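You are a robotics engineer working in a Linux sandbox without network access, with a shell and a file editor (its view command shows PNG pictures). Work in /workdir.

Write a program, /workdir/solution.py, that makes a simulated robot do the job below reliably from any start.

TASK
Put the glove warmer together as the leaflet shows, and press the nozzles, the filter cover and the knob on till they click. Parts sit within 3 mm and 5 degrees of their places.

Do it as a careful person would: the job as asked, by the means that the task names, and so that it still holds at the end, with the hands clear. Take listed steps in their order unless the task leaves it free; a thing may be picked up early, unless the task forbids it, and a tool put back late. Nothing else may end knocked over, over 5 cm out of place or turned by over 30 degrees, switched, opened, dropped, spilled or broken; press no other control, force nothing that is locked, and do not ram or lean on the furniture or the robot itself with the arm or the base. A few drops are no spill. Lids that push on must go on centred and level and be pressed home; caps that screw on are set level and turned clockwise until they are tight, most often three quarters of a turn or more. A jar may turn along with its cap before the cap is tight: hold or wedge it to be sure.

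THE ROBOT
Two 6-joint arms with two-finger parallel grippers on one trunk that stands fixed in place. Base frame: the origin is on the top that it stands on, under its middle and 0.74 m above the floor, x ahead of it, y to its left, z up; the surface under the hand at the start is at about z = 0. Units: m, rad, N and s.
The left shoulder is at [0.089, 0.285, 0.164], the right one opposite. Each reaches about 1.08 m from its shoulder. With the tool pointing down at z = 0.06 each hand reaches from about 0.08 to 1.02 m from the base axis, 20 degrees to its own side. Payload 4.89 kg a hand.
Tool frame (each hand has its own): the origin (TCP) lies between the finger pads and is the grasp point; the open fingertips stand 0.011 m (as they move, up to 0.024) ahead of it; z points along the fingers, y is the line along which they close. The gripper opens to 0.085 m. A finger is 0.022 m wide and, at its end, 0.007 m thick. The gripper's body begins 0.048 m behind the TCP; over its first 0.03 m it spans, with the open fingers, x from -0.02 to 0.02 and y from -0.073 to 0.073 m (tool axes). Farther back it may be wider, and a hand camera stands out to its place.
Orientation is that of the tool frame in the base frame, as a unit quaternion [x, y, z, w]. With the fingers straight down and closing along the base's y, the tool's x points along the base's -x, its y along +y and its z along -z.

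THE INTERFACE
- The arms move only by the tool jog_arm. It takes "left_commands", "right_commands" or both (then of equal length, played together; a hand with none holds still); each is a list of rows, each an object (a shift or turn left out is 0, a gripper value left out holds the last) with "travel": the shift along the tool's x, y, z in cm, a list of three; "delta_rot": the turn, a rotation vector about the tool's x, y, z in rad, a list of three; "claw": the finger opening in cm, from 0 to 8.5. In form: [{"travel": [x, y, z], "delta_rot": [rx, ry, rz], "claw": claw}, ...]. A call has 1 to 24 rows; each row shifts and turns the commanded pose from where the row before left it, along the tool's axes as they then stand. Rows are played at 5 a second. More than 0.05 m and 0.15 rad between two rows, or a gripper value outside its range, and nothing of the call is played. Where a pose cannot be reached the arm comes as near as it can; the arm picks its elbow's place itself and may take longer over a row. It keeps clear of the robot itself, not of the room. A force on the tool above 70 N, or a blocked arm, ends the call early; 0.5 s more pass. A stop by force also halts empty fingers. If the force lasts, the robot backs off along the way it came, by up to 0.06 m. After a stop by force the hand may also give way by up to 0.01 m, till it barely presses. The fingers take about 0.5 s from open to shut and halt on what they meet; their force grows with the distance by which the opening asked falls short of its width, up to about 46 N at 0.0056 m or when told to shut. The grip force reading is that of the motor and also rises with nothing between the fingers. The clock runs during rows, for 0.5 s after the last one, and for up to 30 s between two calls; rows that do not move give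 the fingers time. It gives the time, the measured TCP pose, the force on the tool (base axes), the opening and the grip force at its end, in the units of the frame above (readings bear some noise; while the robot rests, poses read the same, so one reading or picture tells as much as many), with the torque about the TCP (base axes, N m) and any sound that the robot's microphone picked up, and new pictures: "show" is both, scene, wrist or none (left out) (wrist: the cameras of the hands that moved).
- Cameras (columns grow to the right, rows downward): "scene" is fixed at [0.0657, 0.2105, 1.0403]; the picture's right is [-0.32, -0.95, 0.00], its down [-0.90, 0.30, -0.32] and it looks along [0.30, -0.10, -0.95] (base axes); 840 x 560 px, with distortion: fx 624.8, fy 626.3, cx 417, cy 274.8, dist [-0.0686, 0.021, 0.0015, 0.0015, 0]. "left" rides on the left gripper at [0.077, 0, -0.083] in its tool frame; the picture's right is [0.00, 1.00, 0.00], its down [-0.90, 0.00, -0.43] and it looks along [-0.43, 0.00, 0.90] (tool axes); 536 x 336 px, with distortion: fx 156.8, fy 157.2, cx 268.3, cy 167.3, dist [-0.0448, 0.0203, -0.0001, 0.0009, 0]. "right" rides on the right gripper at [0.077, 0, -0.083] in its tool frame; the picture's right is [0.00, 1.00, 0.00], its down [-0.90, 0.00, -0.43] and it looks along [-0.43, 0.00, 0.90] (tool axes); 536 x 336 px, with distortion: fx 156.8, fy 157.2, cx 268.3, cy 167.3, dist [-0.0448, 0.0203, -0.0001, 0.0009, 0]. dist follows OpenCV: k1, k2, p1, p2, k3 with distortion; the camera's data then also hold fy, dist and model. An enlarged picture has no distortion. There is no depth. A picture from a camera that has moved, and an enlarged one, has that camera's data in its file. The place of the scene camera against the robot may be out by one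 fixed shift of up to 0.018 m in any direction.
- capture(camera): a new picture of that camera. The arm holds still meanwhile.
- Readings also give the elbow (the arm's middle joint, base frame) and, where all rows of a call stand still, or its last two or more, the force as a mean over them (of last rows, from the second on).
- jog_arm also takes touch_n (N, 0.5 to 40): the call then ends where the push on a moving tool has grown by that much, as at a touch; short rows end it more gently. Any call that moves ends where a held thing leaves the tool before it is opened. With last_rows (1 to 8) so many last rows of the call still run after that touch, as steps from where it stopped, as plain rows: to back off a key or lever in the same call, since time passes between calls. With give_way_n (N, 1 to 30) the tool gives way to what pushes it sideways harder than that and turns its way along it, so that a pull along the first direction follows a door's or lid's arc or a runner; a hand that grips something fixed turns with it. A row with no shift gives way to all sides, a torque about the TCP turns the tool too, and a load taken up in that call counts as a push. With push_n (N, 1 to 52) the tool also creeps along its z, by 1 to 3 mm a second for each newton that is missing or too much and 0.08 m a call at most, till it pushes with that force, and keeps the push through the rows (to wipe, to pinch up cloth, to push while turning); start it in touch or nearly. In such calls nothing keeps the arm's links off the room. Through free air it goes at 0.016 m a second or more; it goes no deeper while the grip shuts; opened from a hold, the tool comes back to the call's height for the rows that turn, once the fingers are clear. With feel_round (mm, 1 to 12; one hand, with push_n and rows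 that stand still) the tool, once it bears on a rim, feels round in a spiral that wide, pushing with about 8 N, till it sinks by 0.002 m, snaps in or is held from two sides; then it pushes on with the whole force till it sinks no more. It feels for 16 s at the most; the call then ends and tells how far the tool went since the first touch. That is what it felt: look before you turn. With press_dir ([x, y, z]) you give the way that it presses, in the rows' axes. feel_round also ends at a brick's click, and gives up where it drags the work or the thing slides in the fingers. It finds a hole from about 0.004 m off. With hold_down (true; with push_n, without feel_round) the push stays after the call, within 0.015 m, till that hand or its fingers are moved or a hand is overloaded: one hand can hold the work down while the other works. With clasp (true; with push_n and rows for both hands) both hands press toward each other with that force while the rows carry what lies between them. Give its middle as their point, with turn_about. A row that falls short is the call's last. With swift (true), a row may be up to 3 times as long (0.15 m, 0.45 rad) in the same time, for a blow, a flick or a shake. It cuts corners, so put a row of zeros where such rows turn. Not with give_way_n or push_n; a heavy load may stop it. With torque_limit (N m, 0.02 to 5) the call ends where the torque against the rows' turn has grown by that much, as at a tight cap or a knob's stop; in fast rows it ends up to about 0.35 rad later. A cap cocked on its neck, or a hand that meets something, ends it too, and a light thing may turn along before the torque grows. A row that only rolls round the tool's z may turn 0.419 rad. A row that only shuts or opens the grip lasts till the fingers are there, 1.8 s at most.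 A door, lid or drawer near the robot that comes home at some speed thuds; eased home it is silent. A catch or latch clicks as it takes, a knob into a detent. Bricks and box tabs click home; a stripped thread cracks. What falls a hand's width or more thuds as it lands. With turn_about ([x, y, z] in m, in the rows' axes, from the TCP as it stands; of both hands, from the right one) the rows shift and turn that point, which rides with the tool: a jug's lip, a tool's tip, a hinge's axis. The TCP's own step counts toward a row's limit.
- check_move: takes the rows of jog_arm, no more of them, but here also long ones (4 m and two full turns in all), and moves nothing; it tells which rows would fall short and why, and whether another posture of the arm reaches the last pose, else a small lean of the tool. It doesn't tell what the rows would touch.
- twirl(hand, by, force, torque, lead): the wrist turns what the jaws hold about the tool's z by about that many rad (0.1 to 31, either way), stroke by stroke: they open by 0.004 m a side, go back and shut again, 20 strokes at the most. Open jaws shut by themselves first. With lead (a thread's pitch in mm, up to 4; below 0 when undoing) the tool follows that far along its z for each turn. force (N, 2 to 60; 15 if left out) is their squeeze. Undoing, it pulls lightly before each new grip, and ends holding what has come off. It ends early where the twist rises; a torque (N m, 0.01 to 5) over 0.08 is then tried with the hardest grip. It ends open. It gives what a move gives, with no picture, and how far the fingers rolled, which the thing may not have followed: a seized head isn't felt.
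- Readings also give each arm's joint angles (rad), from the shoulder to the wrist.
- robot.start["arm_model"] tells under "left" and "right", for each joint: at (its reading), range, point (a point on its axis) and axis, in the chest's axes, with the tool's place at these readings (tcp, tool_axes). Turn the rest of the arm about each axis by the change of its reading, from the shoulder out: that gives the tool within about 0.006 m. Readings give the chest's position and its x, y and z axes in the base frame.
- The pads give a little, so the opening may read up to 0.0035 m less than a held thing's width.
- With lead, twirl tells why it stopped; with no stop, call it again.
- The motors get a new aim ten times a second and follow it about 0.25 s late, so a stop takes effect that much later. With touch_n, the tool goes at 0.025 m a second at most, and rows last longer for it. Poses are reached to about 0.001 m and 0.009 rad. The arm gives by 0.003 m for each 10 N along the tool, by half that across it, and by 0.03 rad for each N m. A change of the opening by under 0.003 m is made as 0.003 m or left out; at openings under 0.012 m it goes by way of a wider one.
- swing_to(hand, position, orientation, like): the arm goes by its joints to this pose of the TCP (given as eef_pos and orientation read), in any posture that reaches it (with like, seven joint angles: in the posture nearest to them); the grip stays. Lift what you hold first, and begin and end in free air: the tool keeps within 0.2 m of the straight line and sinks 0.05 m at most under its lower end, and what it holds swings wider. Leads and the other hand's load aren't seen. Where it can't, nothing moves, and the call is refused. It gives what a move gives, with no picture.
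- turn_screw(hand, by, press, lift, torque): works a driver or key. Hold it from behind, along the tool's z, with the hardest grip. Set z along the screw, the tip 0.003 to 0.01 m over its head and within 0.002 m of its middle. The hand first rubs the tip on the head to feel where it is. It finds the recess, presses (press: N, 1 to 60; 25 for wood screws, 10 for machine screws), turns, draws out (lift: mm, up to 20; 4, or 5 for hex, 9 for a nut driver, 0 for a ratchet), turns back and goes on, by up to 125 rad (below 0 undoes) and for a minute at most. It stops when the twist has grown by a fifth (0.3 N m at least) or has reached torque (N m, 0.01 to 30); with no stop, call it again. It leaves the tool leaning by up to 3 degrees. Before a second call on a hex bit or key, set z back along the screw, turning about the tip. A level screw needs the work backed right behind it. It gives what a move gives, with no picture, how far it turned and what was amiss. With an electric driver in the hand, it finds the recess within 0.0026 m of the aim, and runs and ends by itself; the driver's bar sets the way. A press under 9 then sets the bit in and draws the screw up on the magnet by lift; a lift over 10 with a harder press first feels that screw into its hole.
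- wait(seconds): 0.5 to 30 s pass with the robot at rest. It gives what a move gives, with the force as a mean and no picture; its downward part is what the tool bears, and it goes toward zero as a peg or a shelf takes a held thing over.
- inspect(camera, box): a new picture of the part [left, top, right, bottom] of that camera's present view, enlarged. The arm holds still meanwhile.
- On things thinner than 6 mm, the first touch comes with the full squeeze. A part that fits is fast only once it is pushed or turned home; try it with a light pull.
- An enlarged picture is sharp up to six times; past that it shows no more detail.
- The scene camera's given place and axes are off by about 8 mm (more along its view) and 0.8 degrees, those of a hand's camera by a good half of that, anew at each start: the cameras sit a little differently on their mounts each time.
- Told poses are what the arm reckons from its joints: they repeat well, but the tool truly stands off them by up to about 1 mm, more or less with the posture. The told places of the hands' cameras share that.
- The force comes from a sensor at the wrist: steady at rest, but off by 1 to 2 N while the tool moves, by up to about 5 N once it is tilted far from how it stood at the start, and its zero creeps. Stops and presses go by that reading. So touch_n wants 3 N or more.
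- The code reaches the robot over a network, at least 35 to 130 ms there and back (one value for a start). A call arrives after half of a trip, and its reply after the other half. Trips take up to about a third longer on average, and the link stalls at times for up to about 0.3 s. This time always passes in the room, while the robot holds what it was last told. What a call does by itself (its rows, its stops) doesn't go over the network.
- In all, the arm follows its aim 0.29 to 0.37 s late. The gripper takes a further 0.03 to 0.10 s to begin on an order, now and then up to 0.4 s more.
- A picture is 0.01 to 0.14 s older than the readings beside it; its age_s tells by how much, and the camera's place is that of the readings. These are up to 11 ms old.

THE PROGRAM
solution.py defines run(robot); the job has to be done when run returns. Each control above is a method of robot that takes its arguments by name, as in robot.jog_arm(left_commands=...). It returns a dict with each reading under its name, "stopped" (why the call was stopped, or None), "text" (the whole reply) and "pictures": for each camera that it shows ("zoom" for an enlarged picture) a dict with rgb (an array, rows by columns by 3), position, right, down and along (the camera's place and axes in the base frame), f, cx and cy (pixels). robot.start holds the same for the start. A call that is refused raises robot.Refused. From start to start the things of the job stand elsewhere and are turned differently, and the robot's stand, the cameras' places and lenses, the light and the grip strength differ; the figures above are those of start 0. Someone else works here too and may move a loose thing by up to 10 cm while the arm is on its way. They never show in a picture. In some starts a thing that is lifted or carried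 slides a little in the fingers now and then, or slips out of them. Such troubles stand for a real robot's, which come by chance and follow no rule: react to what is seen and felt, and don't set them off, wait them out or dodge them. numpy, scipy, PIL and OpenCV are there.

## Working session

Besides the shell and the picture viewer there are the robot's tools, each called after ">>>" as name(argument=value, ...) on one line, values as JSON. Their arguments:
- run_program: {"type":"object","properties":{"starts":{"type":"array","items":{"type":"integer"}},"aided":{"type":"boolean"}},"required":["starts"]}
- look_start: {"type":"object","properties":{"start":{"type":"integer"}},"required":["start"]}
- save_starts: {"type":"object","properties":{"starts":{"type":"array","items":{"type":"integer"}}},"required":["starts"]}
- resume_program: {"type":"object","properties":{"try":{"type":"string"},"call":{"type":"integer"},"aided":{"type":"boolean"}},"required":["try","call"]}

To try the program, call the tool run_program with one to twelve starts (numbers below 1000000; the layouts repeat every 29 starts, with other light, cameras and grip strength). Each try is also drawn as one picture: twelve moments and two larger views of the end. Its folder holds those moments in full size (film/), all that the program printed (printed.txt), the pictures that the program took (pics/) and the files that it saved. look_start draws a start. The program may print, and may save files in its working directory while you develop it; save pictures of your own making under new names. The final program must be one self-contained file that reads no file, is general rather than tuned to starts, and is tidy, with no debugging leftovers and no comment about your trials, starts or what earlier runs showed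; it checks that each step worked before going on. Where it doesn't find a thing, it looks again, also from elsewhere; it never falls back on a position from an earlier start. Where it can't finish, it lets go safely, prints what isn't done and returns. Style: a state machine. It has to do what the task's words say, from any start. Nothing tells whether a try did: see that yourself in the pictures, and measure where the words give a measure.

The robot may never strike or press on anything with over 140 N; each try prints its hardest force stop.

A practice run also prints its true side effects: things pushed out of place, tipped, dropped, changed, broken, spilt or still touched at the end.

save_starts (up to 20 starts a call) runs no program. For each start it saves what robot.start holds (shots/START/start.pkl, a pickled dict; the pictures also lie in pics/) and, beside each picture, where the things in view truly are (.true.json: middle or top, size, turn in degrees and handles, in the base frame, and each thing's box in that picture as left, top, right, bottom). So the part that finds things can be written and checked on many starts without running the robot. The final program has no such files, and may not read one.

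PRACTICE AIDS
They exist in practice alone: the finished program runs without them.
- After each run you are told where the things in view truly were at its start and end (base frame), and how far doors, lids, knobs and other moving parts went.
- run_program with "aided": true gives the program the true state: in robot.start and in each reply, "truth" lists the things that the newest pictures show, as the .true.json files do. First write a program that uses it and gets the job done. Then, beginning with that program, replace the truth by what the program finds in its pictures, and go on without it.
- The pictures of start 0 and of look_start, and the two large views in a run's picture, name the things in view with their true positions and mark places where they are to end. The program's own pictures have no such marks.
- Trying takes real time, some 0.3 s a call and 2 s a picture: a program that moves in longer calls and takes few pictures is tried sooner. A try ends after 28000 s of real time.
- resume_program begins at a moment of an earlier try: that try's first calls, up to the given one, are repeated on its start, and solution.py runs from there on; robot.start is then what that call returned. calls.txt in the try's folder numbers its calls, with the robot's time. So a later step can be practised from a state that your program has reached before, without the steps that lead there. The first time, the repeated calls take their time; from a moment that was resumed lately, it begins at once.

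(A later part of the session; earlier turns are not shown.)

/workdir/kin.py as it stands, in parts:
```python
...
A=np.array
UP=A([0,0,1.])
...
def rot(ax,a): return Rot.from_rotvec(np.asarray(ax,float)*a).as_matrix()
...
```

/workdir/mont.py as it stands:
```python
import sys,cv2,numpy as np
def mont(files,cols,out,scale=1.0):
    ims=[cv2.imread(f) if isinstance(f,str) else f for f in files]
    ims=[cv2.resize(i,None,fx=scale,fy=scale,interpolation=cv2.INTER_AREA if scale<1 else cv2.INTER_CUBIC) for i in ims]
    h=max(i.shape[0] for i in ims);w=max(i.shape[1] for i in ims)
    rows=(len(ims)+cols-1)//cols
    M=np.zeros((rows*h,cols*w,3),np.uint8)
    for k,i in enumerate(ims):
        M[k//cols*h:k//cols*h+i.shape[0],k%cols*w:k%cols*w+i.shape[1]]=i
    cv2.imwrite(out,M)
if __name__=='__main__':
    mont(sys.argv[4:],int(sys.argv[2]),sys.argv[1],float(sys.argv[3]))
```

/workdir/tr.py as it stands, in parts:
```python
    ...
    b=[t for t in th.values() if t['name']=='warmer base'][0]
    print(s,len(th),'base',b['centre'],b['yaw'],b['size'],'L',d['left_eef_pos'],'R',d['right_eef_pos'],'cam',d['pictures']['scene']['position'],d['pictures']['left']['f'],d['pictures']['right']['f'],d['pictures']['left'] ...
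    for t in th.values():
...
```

View /workdir/w/a.png

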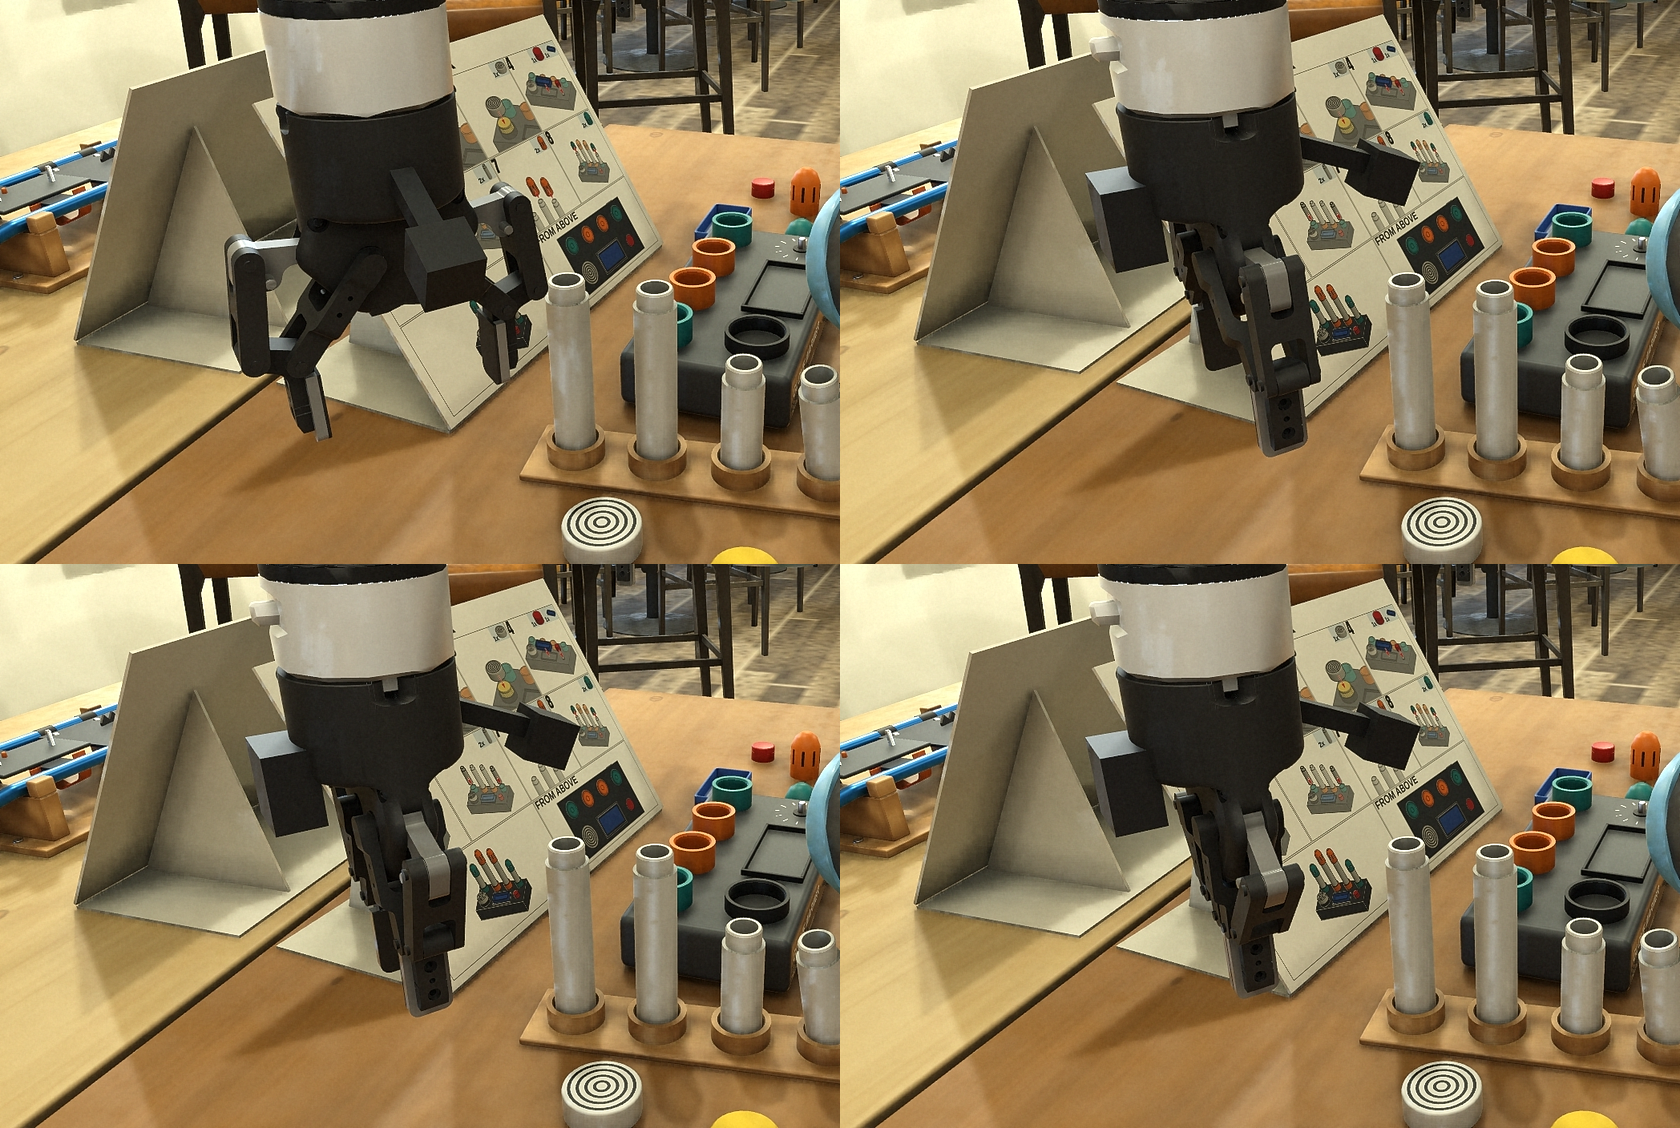

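View /workdir/w/b.png

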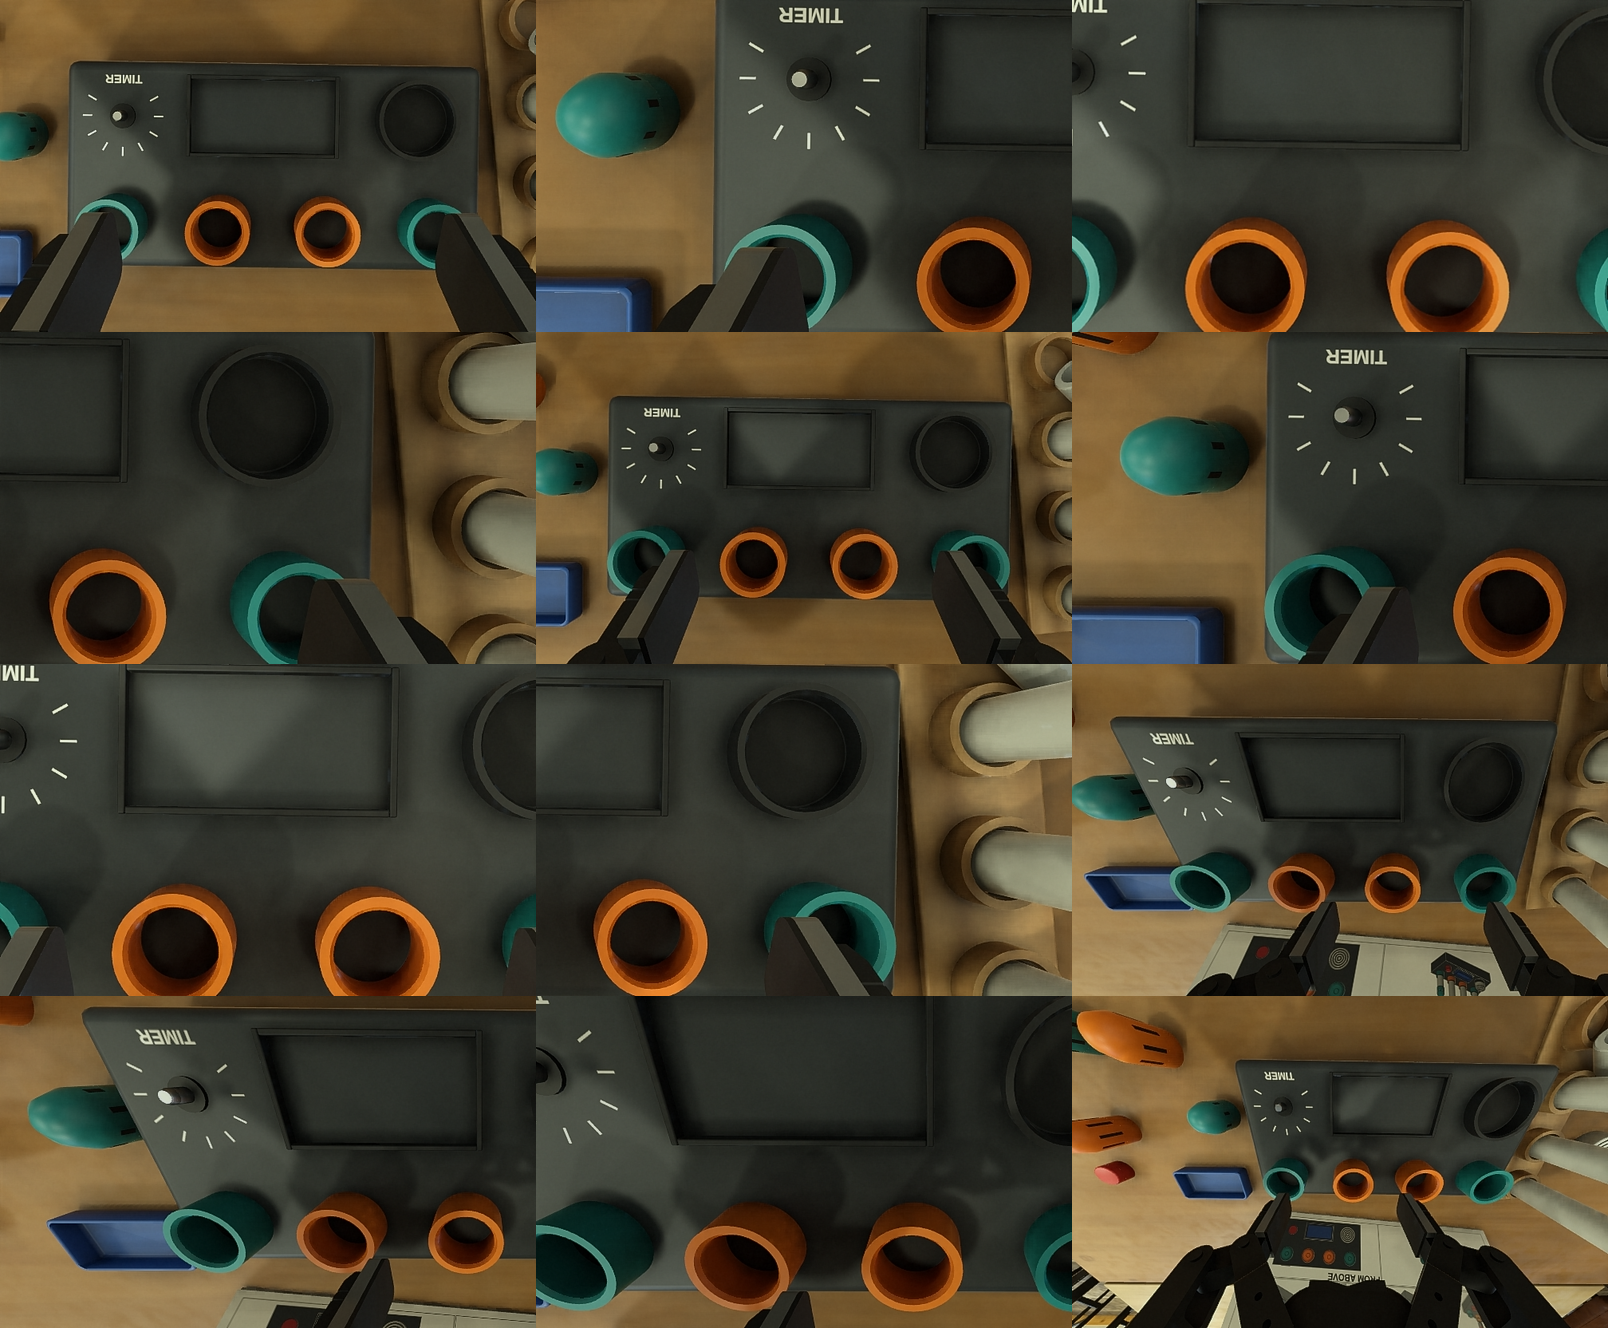

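```bash
cd /workdir; cat > an3.py <<'E'
import pickle,cv2
from kin import *
S=pickle.load(open('runs/007_start7/shots.pkl','rb'))
ims=[]
for k,plane in ((1,0),(0,1)):
    s=S[k]; pic=s['pic']; p,R=s['pose']; Rc=A([pic['right'],pic['down'],pic['along']])
    # rectify onto tool plane, 4 px / mm
    a,b=np.meshgrid(np.arange(-440,440)/4000,np.arange(-800,160)/4000)
    P=p+a[...,None]*R[:,plane]+b[...,None]*R[:,2]
    v=(P-pic['position'])@Rc.T
    im=cv2.remap(pic['rgb'][...,::-1].copy(),(v[...,0]/v[...,2]*pic['f']+pic['cx']).astype('f4'),(v[...,1]/v[...,2]*pic['f']+pic['cy']).astype('f4'),cv2.INTER_LINEAR)
    im=(255*(im/255.)**.6).astype('u1')
    for i in range(-100,101,20):
        cv2.line(im,(440+4*i,0),(440+4*i,960),(0,255,0) if i else (0,0,255),1); cv2.putText(im,str(i),(442+4*i,15),0,.5,(255,0,0))
    for i in range(-200,41,20):
        cv2.line(im,(0,800+4*i),(880,800+4*i),(0,255,0) if i else (0,0,255),1); cv2.putText(im,str(i),(2,798+4*i),0,.5,(255,0,0))
    ims.append(im); print(R.T@(pic['position']-p))
cv2.imwrite('w/a.png',np.hstack(ims))
E
python3 an3.py
```

```text
[-0.08903019  0.40588877 -0.25318953]
[ 0.40541176  0.08732084 -0.2526986 ]
```

View /workdir/w/a.png

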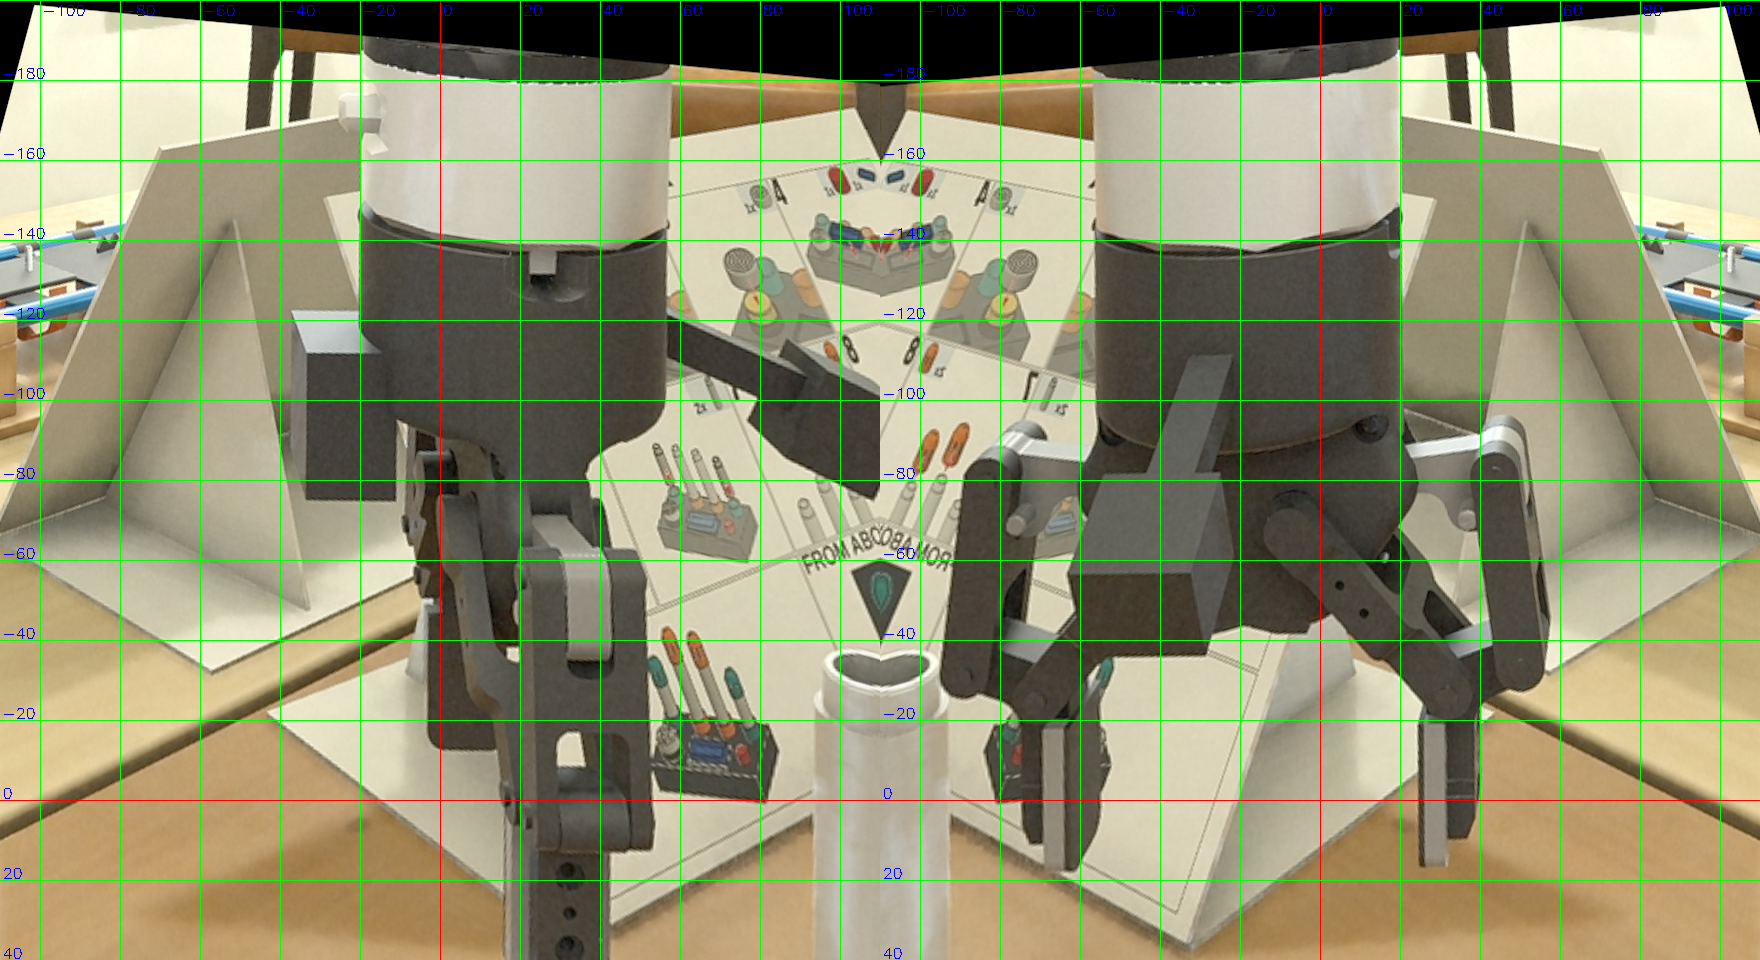

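```bash
cd /workdir; cat > an4.py <<'E'
import pickle,cv2
from kin import *
S=pickle.load(open('runs/007_start7/shots.pkl','rb'))
S=[s for s in S if s['tag']=='base']
def rect(pic,z,c=(0.325,0.162),yaw=np.radians(-91)):
    Rc=A([pic['right'],pic['down'],pic['along']])
    a,b=np.meshgrid(np.arange(-850,850)/5000,-np.arange(-450,450)/5000)
    P=A([c[0],c[1],z])+a[...,None]*A([np.cos(yaw),np.sin(yaw),0])+b[...,None]*A([-np.sin(yaw),np.cos(yaw),0])
    v=(P-pic['position'])@Rc.T
    im=cv2.remap(pic['rgb'][...,::-1].copy(),(v[...,0]/v[...,2]*pic['f']+pic['cx']).astype('f4'),(v[...,1]/v[...,2]*pic['f']+pic['cy']).astype('f4'),cv2.INTER_CUBIC)
    im=(255*(im/255.)**.6).astype('u1')
    for i in range(-160,161,20):
        cv2.line(im,(850+5*i,0),(850+5*i,900),(0,255,0) if i else (0,0,255),1); cv2.putText(im,str(i),(852+5*i,15),0,.5,(255,0,0))
    for i in range(-80,81,20):
        cv2.line(im,(0,450-5*i),(1700,450-5*i),(0,255,0) if i else (0,0,255),1); cv2.putText(im,str(i),(2,448-5*i),0,.5,(255,0,0))
    return im
cv2.imwrite('w/a.png',rect(S[4]['pic'],.055))
for s in S[::4]:
    p,R=s['pose']; pic=s['pic']; print(R.T@(pic['position']-p),(R.T@A([pic['right'],pic['down'],pic['along']]).T).T.round(4).ravel(),pic['f'],pic['cx'],pic['cy'])
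E
python3 an4.py
```

```text
[ 0.07712214 -0.00016658 -0.08322997] [ 9.000e-04  1.000e+00 -1.200e-03 -9.034e-01  3.000e-04 -4.289e-01
 -4.289e-01  1.500e-03  9.034e-01] 453.3 269.3 117.9
[ 0.07785394 -0.00076833 -0.0828482 ] [ 7.000e-04  1.000e+00 -5.000e-04 -9.019e-01  4.000e-04 -4.319e-01
 -4.319e-01  7.000e-04  9.019e-01] 336.8 272.6 147.6
[ 0.0774887   0.00076834 -0.0831524 ] [ 0.0015  0.9999  0.0025 -0.9022  0.0025 -0.4314 -0.4314 -0.0016  0.9021] 332.4 233.5 87.0
[ 0.07706052  0.00113304 -0.08372719] [ 5.000e-04  1.000e+00  7.000e-04 -9.035e-01  7.000e-04 -4.286e-01
 -4.286e-01 -3.000e-04  9.035e-01] 332.4 269.3 139.2
[ 0.07716698 -0.00070958 -0.08318914] [ 9.000e-04  1.000e+00 -1.400e-03 -9.029e-01  2.000e-04 -4.298e-01
 -4.297e-01  1.500e-03  9.029e-01] 334.4 289.0 127.0
[ 0.07789925 -0.00037673 -0.08323566] [ 6.000e-04  1.000e+00  1.000e-03 -9.017e-01  9.000e-04 -4.322e-01
 -4.322e-01 -7.000e-04  9.017e-01] 207.8 335.3 194.2
[ 7.75006464e-02  7.68016160e-05 -8.34003232e-02] [-5.000e-04  1.000e+00  1.700e-03 -9.029e-01  2.000e-04 -4.297e-01
 -4.297e-01 -1.700e-03  9.029e-01] 207.8 204.6 192.4
```

View /workdir/w/a.png

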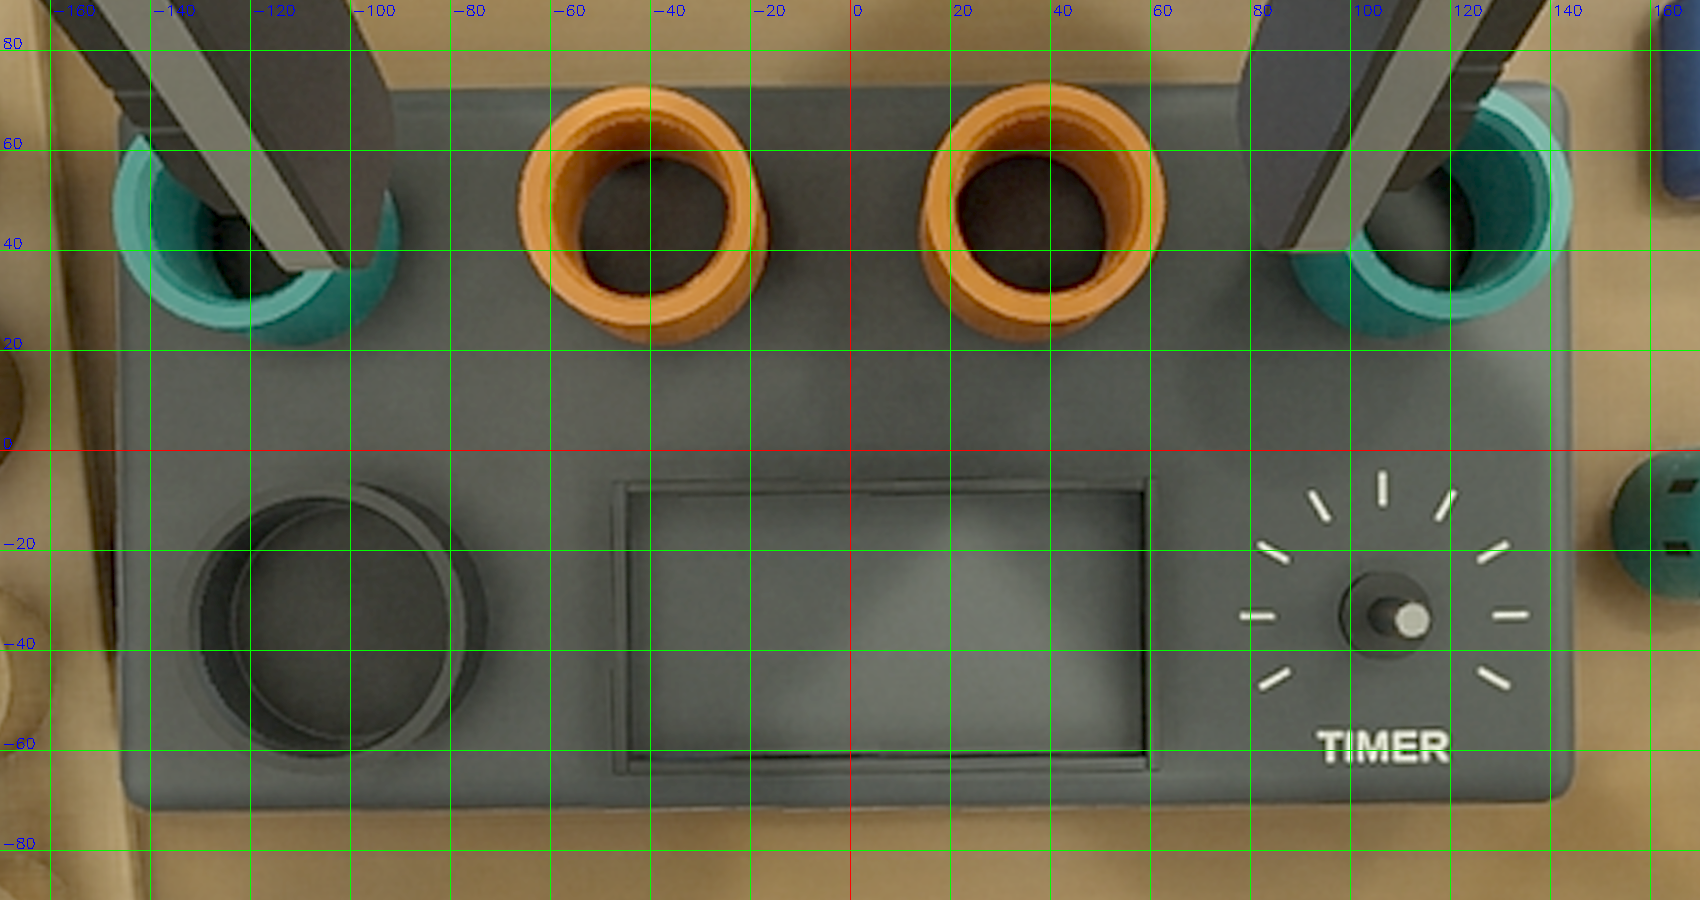

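```bash
cd /workdir; cat > ba.py <<'E'
import pickle,cv2,sys
from kin import *
from scipy.ndimage import map_coordinates, gaussian_filter1d
from scipy.optimize import least_squares
S=pickle.load(open(sys.argv[1],'rb'))
S=[s for s in S if s['tag']=='base']
b=[t for t in S[0]['truth'] if t['name']=='warmer base'][0]
par=dict(bx=b['centre'][0],by=b['centre'][1],yaw=np.radians(b['yaw']),tx=0,ty=0,tz=0,rx=0,ry=0,rz=0,
  s1=.0375,s2=.1125,sy=.044,ro=.0215,ri=.0165,zt=.079,zb=.055,zf=.055,zi=.0775,kx=.11,ky=-.034,t0=.022,t1=.029,kz=.068,kr=.003,
  wx=-.104,wy=-.035,wr=.0245,wz=.065,fx=.008,fy=-.036,fa=.052,fb=.027,fz=.06)
for i in range(len(S)//4):
    for a in 'xyz': par[f'v{i}{a}']=0
names=list(par); x0=A([par[k] for k in names],float)
sig=A([1e-9 if k in('zt',) else .0004 if k[0]=='v' or k in('bx','by') else .01 if k in('yaw','rx','ry','rz') else .01 for k in names])
def cam(i,p):
    pic=S[i]['pic']; Rc=A([pic['right'],pic['down'],pic['along']]).T
    return pic['position']+Rc@[p['tx'],p['ty'],p['tz']]+[p[f'v{i//4}{a}'] for a in 'xyz'],Rc@Rot.from_rotvec([p['rx'],p['ry'],p['rz']]).as_matrix()
def proj(i,p,L):
    C,Rc=cam(i,p); pic=S[i]['pic']
    P=L@rot(UP,p['yaw']).T+[p['bx'],p['by'],0]; v=(P-C)@Rc
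    return v[:,:2]/v[:,2:]*pic['f']+[pic['cx'],pic['cy']]
an=np.arange(48)*2*np.pi/48; U=np.c_[np.cos(an),np.sin(an),0*an]
def model(p):
    L=[];N=[];K=[]
    def circ(x,y,z,r,k,sg=1): L.append([x,y,z]+r*U);N.append(U*sg);K.extend([k]*48)
    for j,x in enumerate([-p['s2'],-p['s1'],p['s1'],p['s2']]):
        circ(x,p['sy'],p['zt'],p['ro'],('top',j)); circ(x,p['sy'],p['zb'],p['ro'],('bot',j))
        circ(x,p['sy'],p['zi'],p['ri'],('in',j),-1); circ(x,p['sy'],p['zf'],p['ri'],('fl',j),-1)
    circ(p['kx'],p['ky'],p['kz'],p['kr'],('shaft',0))
    circ(p['wx'],p['wy'],p['wz'],p['wr'],('well',0),-1)
    for a in np.radians(np.arange(-30,211,30)):
        u=A([np.cos(a),np.sin(a),0]);t=np.cross(UP,u);c=A([p['kx'],p['ky'],p['zb']])
        for r in (.0235,.0255,.0275):
            L.append([c+r*u]);N.append([t]);K.append(('tick',0))
        L.append([c+p['t0']*u,c+p['t1']*u]);N.append([-u,u]);K.extend([('tend',0)]*2)
    for t in np.linspace(-.85,.85,12):
        for sg in (-1,1):
            L.append([[p['fx']+sg*p['fa'],p['fy']+t*.025,p['fz']],[p['fx']+t*.05,p['fy']+sg*p['fb'],p['fz']]]);N.append([[-sg,0,0],[0,-sg,0]]);K.extend([('frame',0)]*2)
    return np.vstack(L),np.vstack(N),K
def match(i,p,rad):
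    L,N,K=model(p); pic=S[i]['pic']; im=pic['rgb'].astype('f4')
    uv=proj(i,p,L); T=np.cross(N,UP); t=proj(i,p,L+1e-4*T)-uv; t/=np.linalg.norm(t,axis=1)[:,None]; n=t[:,::-1]*[1,-1]
    n*=np.sign(((proj(i,p,L+1e-4*N)-uv)*n).sum(1))[:,None]
    C,_=cam(i,p); Cl=(C-[p['bx'],p['by'],0])@rot(UP,p['yaw']); face=((Cl-L)*N).sum(1)
    ss=np.arange(-rad,rad+.01,.25); Q=uv[:,None]+ss[None,:,None]*n[:,None]
    pr=np.stack([sum(map_coordinates(im[...,c],[Q[...,1]+o*t[:,1:],Q[...,0]+o*t[:,:1]],order=1) for o in(-1,0,1))/3 for c in range(3)],-1)
    out=[]
    for k,(kind,j) in enumerate(K):
        if not(5<uv[k,0]<530 and 5<uv[k,1]<326): continue
        v=pr[k].mean(1) if kind in('tick','tend','shaft','well','frame') else pr[k,:,0] if j in(1,2) else pr[k,:,1]
        if kind=='top' and face[k]>0 or kind=='bot' and face[k]<0 or kind=='in' and face[k]>0 or kind=='fl' and face[k]<0: continue
        if kind in('well','frame') and face[k]<0.02: continue
        if kind in('in','fl'):
            c=A([[-p['s2'],-p['s1'],p['s1'],p['s2']][j],p['sy']]); z=p['zf'] if kind=='in' else p['zi']
            h=L[k]+(Cl-L[k])*(z-L[k,2])/(Cl[2]-L[k,2])
            if np.linalg.norm(h[:2]-c)>p['ri']-.001: continue
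        g=gaussian_filter1d(v,3)-v.min() if kind=='tick' else -gaussian_filter1d(v,3,order=1)*4
        m=g.argmax()
        if m in(0,len(g)-1) or g[m]<(2.5 if kind in('well','frame') else 8): continue
        d=ss[m]+.25*.5*(g[m-1]-g[m+1])/(g[m-1]-2*g[m]+g[m+1])
        out.append((k,*(uv[k]+d*n[k]),*n[k]))
    return A(out)
x=x0.copy()
for rad in (12,8,5,4,3,2.5):
    p=dict(zip(names,x)); M=[match(i,p,rad) for i in range(len(S))]
    def res(y):
        p=dict(zip(names,x0+y*sig)); L=model(p)[0]
        r=np.concatenate([((proj(i,p,L[m[:,0].astype(int)])-m[:,1:3])*m[:,3:]).sum(1) for i,m in enumerate(M) if len(m)])
        s=rad/6
        return np.r_[np.sign(r)*np.sqrt(np.log1p((r/s)**2))*s/.8,y]
    o=least_squares(res,(x-x0)/sig,max_nfev=12); x=x0+o.x*sig
    print(rad,sum(map(len,M)),np.median(abs(o.fun))*.8)
p=dict(zip(names,x)); print({k:round(float(v)*1000,2) for k,v in p.items()})
ims=[]
for i in (1,3,5,7,21,26):
    im=cv2.resize(S[i]['pic']['rgb'][...,::-1],None,fx=1.6,fy=1.6); im=(255*(im/255.)**.7).astype('u1')
    uv=proj(i,p,model(p)[0])
    for k in M[i][:,0].astype(int): cv2.circle(im,tuple(((uv[k]+.5)*1.6-.5).round().astype(int)),1,(255,0,255),-1)
    ims.append(im)
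from mont import mont; mont(ims,2,'w/a.png')
E
time python3 ba.py runs/007_start7/shots.pkl
```

```text
12 5939 0.5250807182158622
8 6423 0.1626316324110086
5 6290 0.13565238059582763
4 6255 0.12980195414761173
3 6216 0.12442064108787153
2.5 6207 0.12081649670874715
{'bx': 324.98, 'by': 161.4, 'yaw': -1579.27, 'tx': -2.59, 'ty': -3.74, 'tz': -1.56, 'rx': -4.14, 'ry': 1.61, 'rz': -2.43, 's1': 37.01, 's2': 111.03, 'sy': 40.72, 'ro': 21.54, 'ri': 16.34, 'zt': 79.0, 'zb': 55.25, 'zf': 54.93, 'zi': 76.91, 'kx': 108.08, 'ky': -36.32, 't0': 22.09, 't1': 28.74, 'kz': 67.88, 'kr': 3.02, 'wx': -98.67, 'wy': -36.16, 'wr': 25.15, 'wz': 66.82, 'fx': 8.12, 'fy': -37.24, 'fa': 51.42, 'fb': 26.51, 'fz': 60.12, 'v0x': -0.04, 'v0y': 0.0, 'v0z': 0.11, 'v1x': 0.09, 'v1y': 0.25, 'v1z': -0.07, 'v2x': 0.12, 'v2y': 0.03, 'v2z': 0.03, 'v3x': 0.17, 'v3y': 0.25, 'v3z': -0.07, 'v4x': -0.03, 'v4y': 0.07, 'v4z': 0.05, 'v5x': -0.17, 'v5y': 0.06, 'v5z': -0.2, 'v6x': -0.11, 'v6y': -0.07, 'v6z': 0.06}
real	0m12.365s
user	0m19.330s
sys	0m0.231s
```

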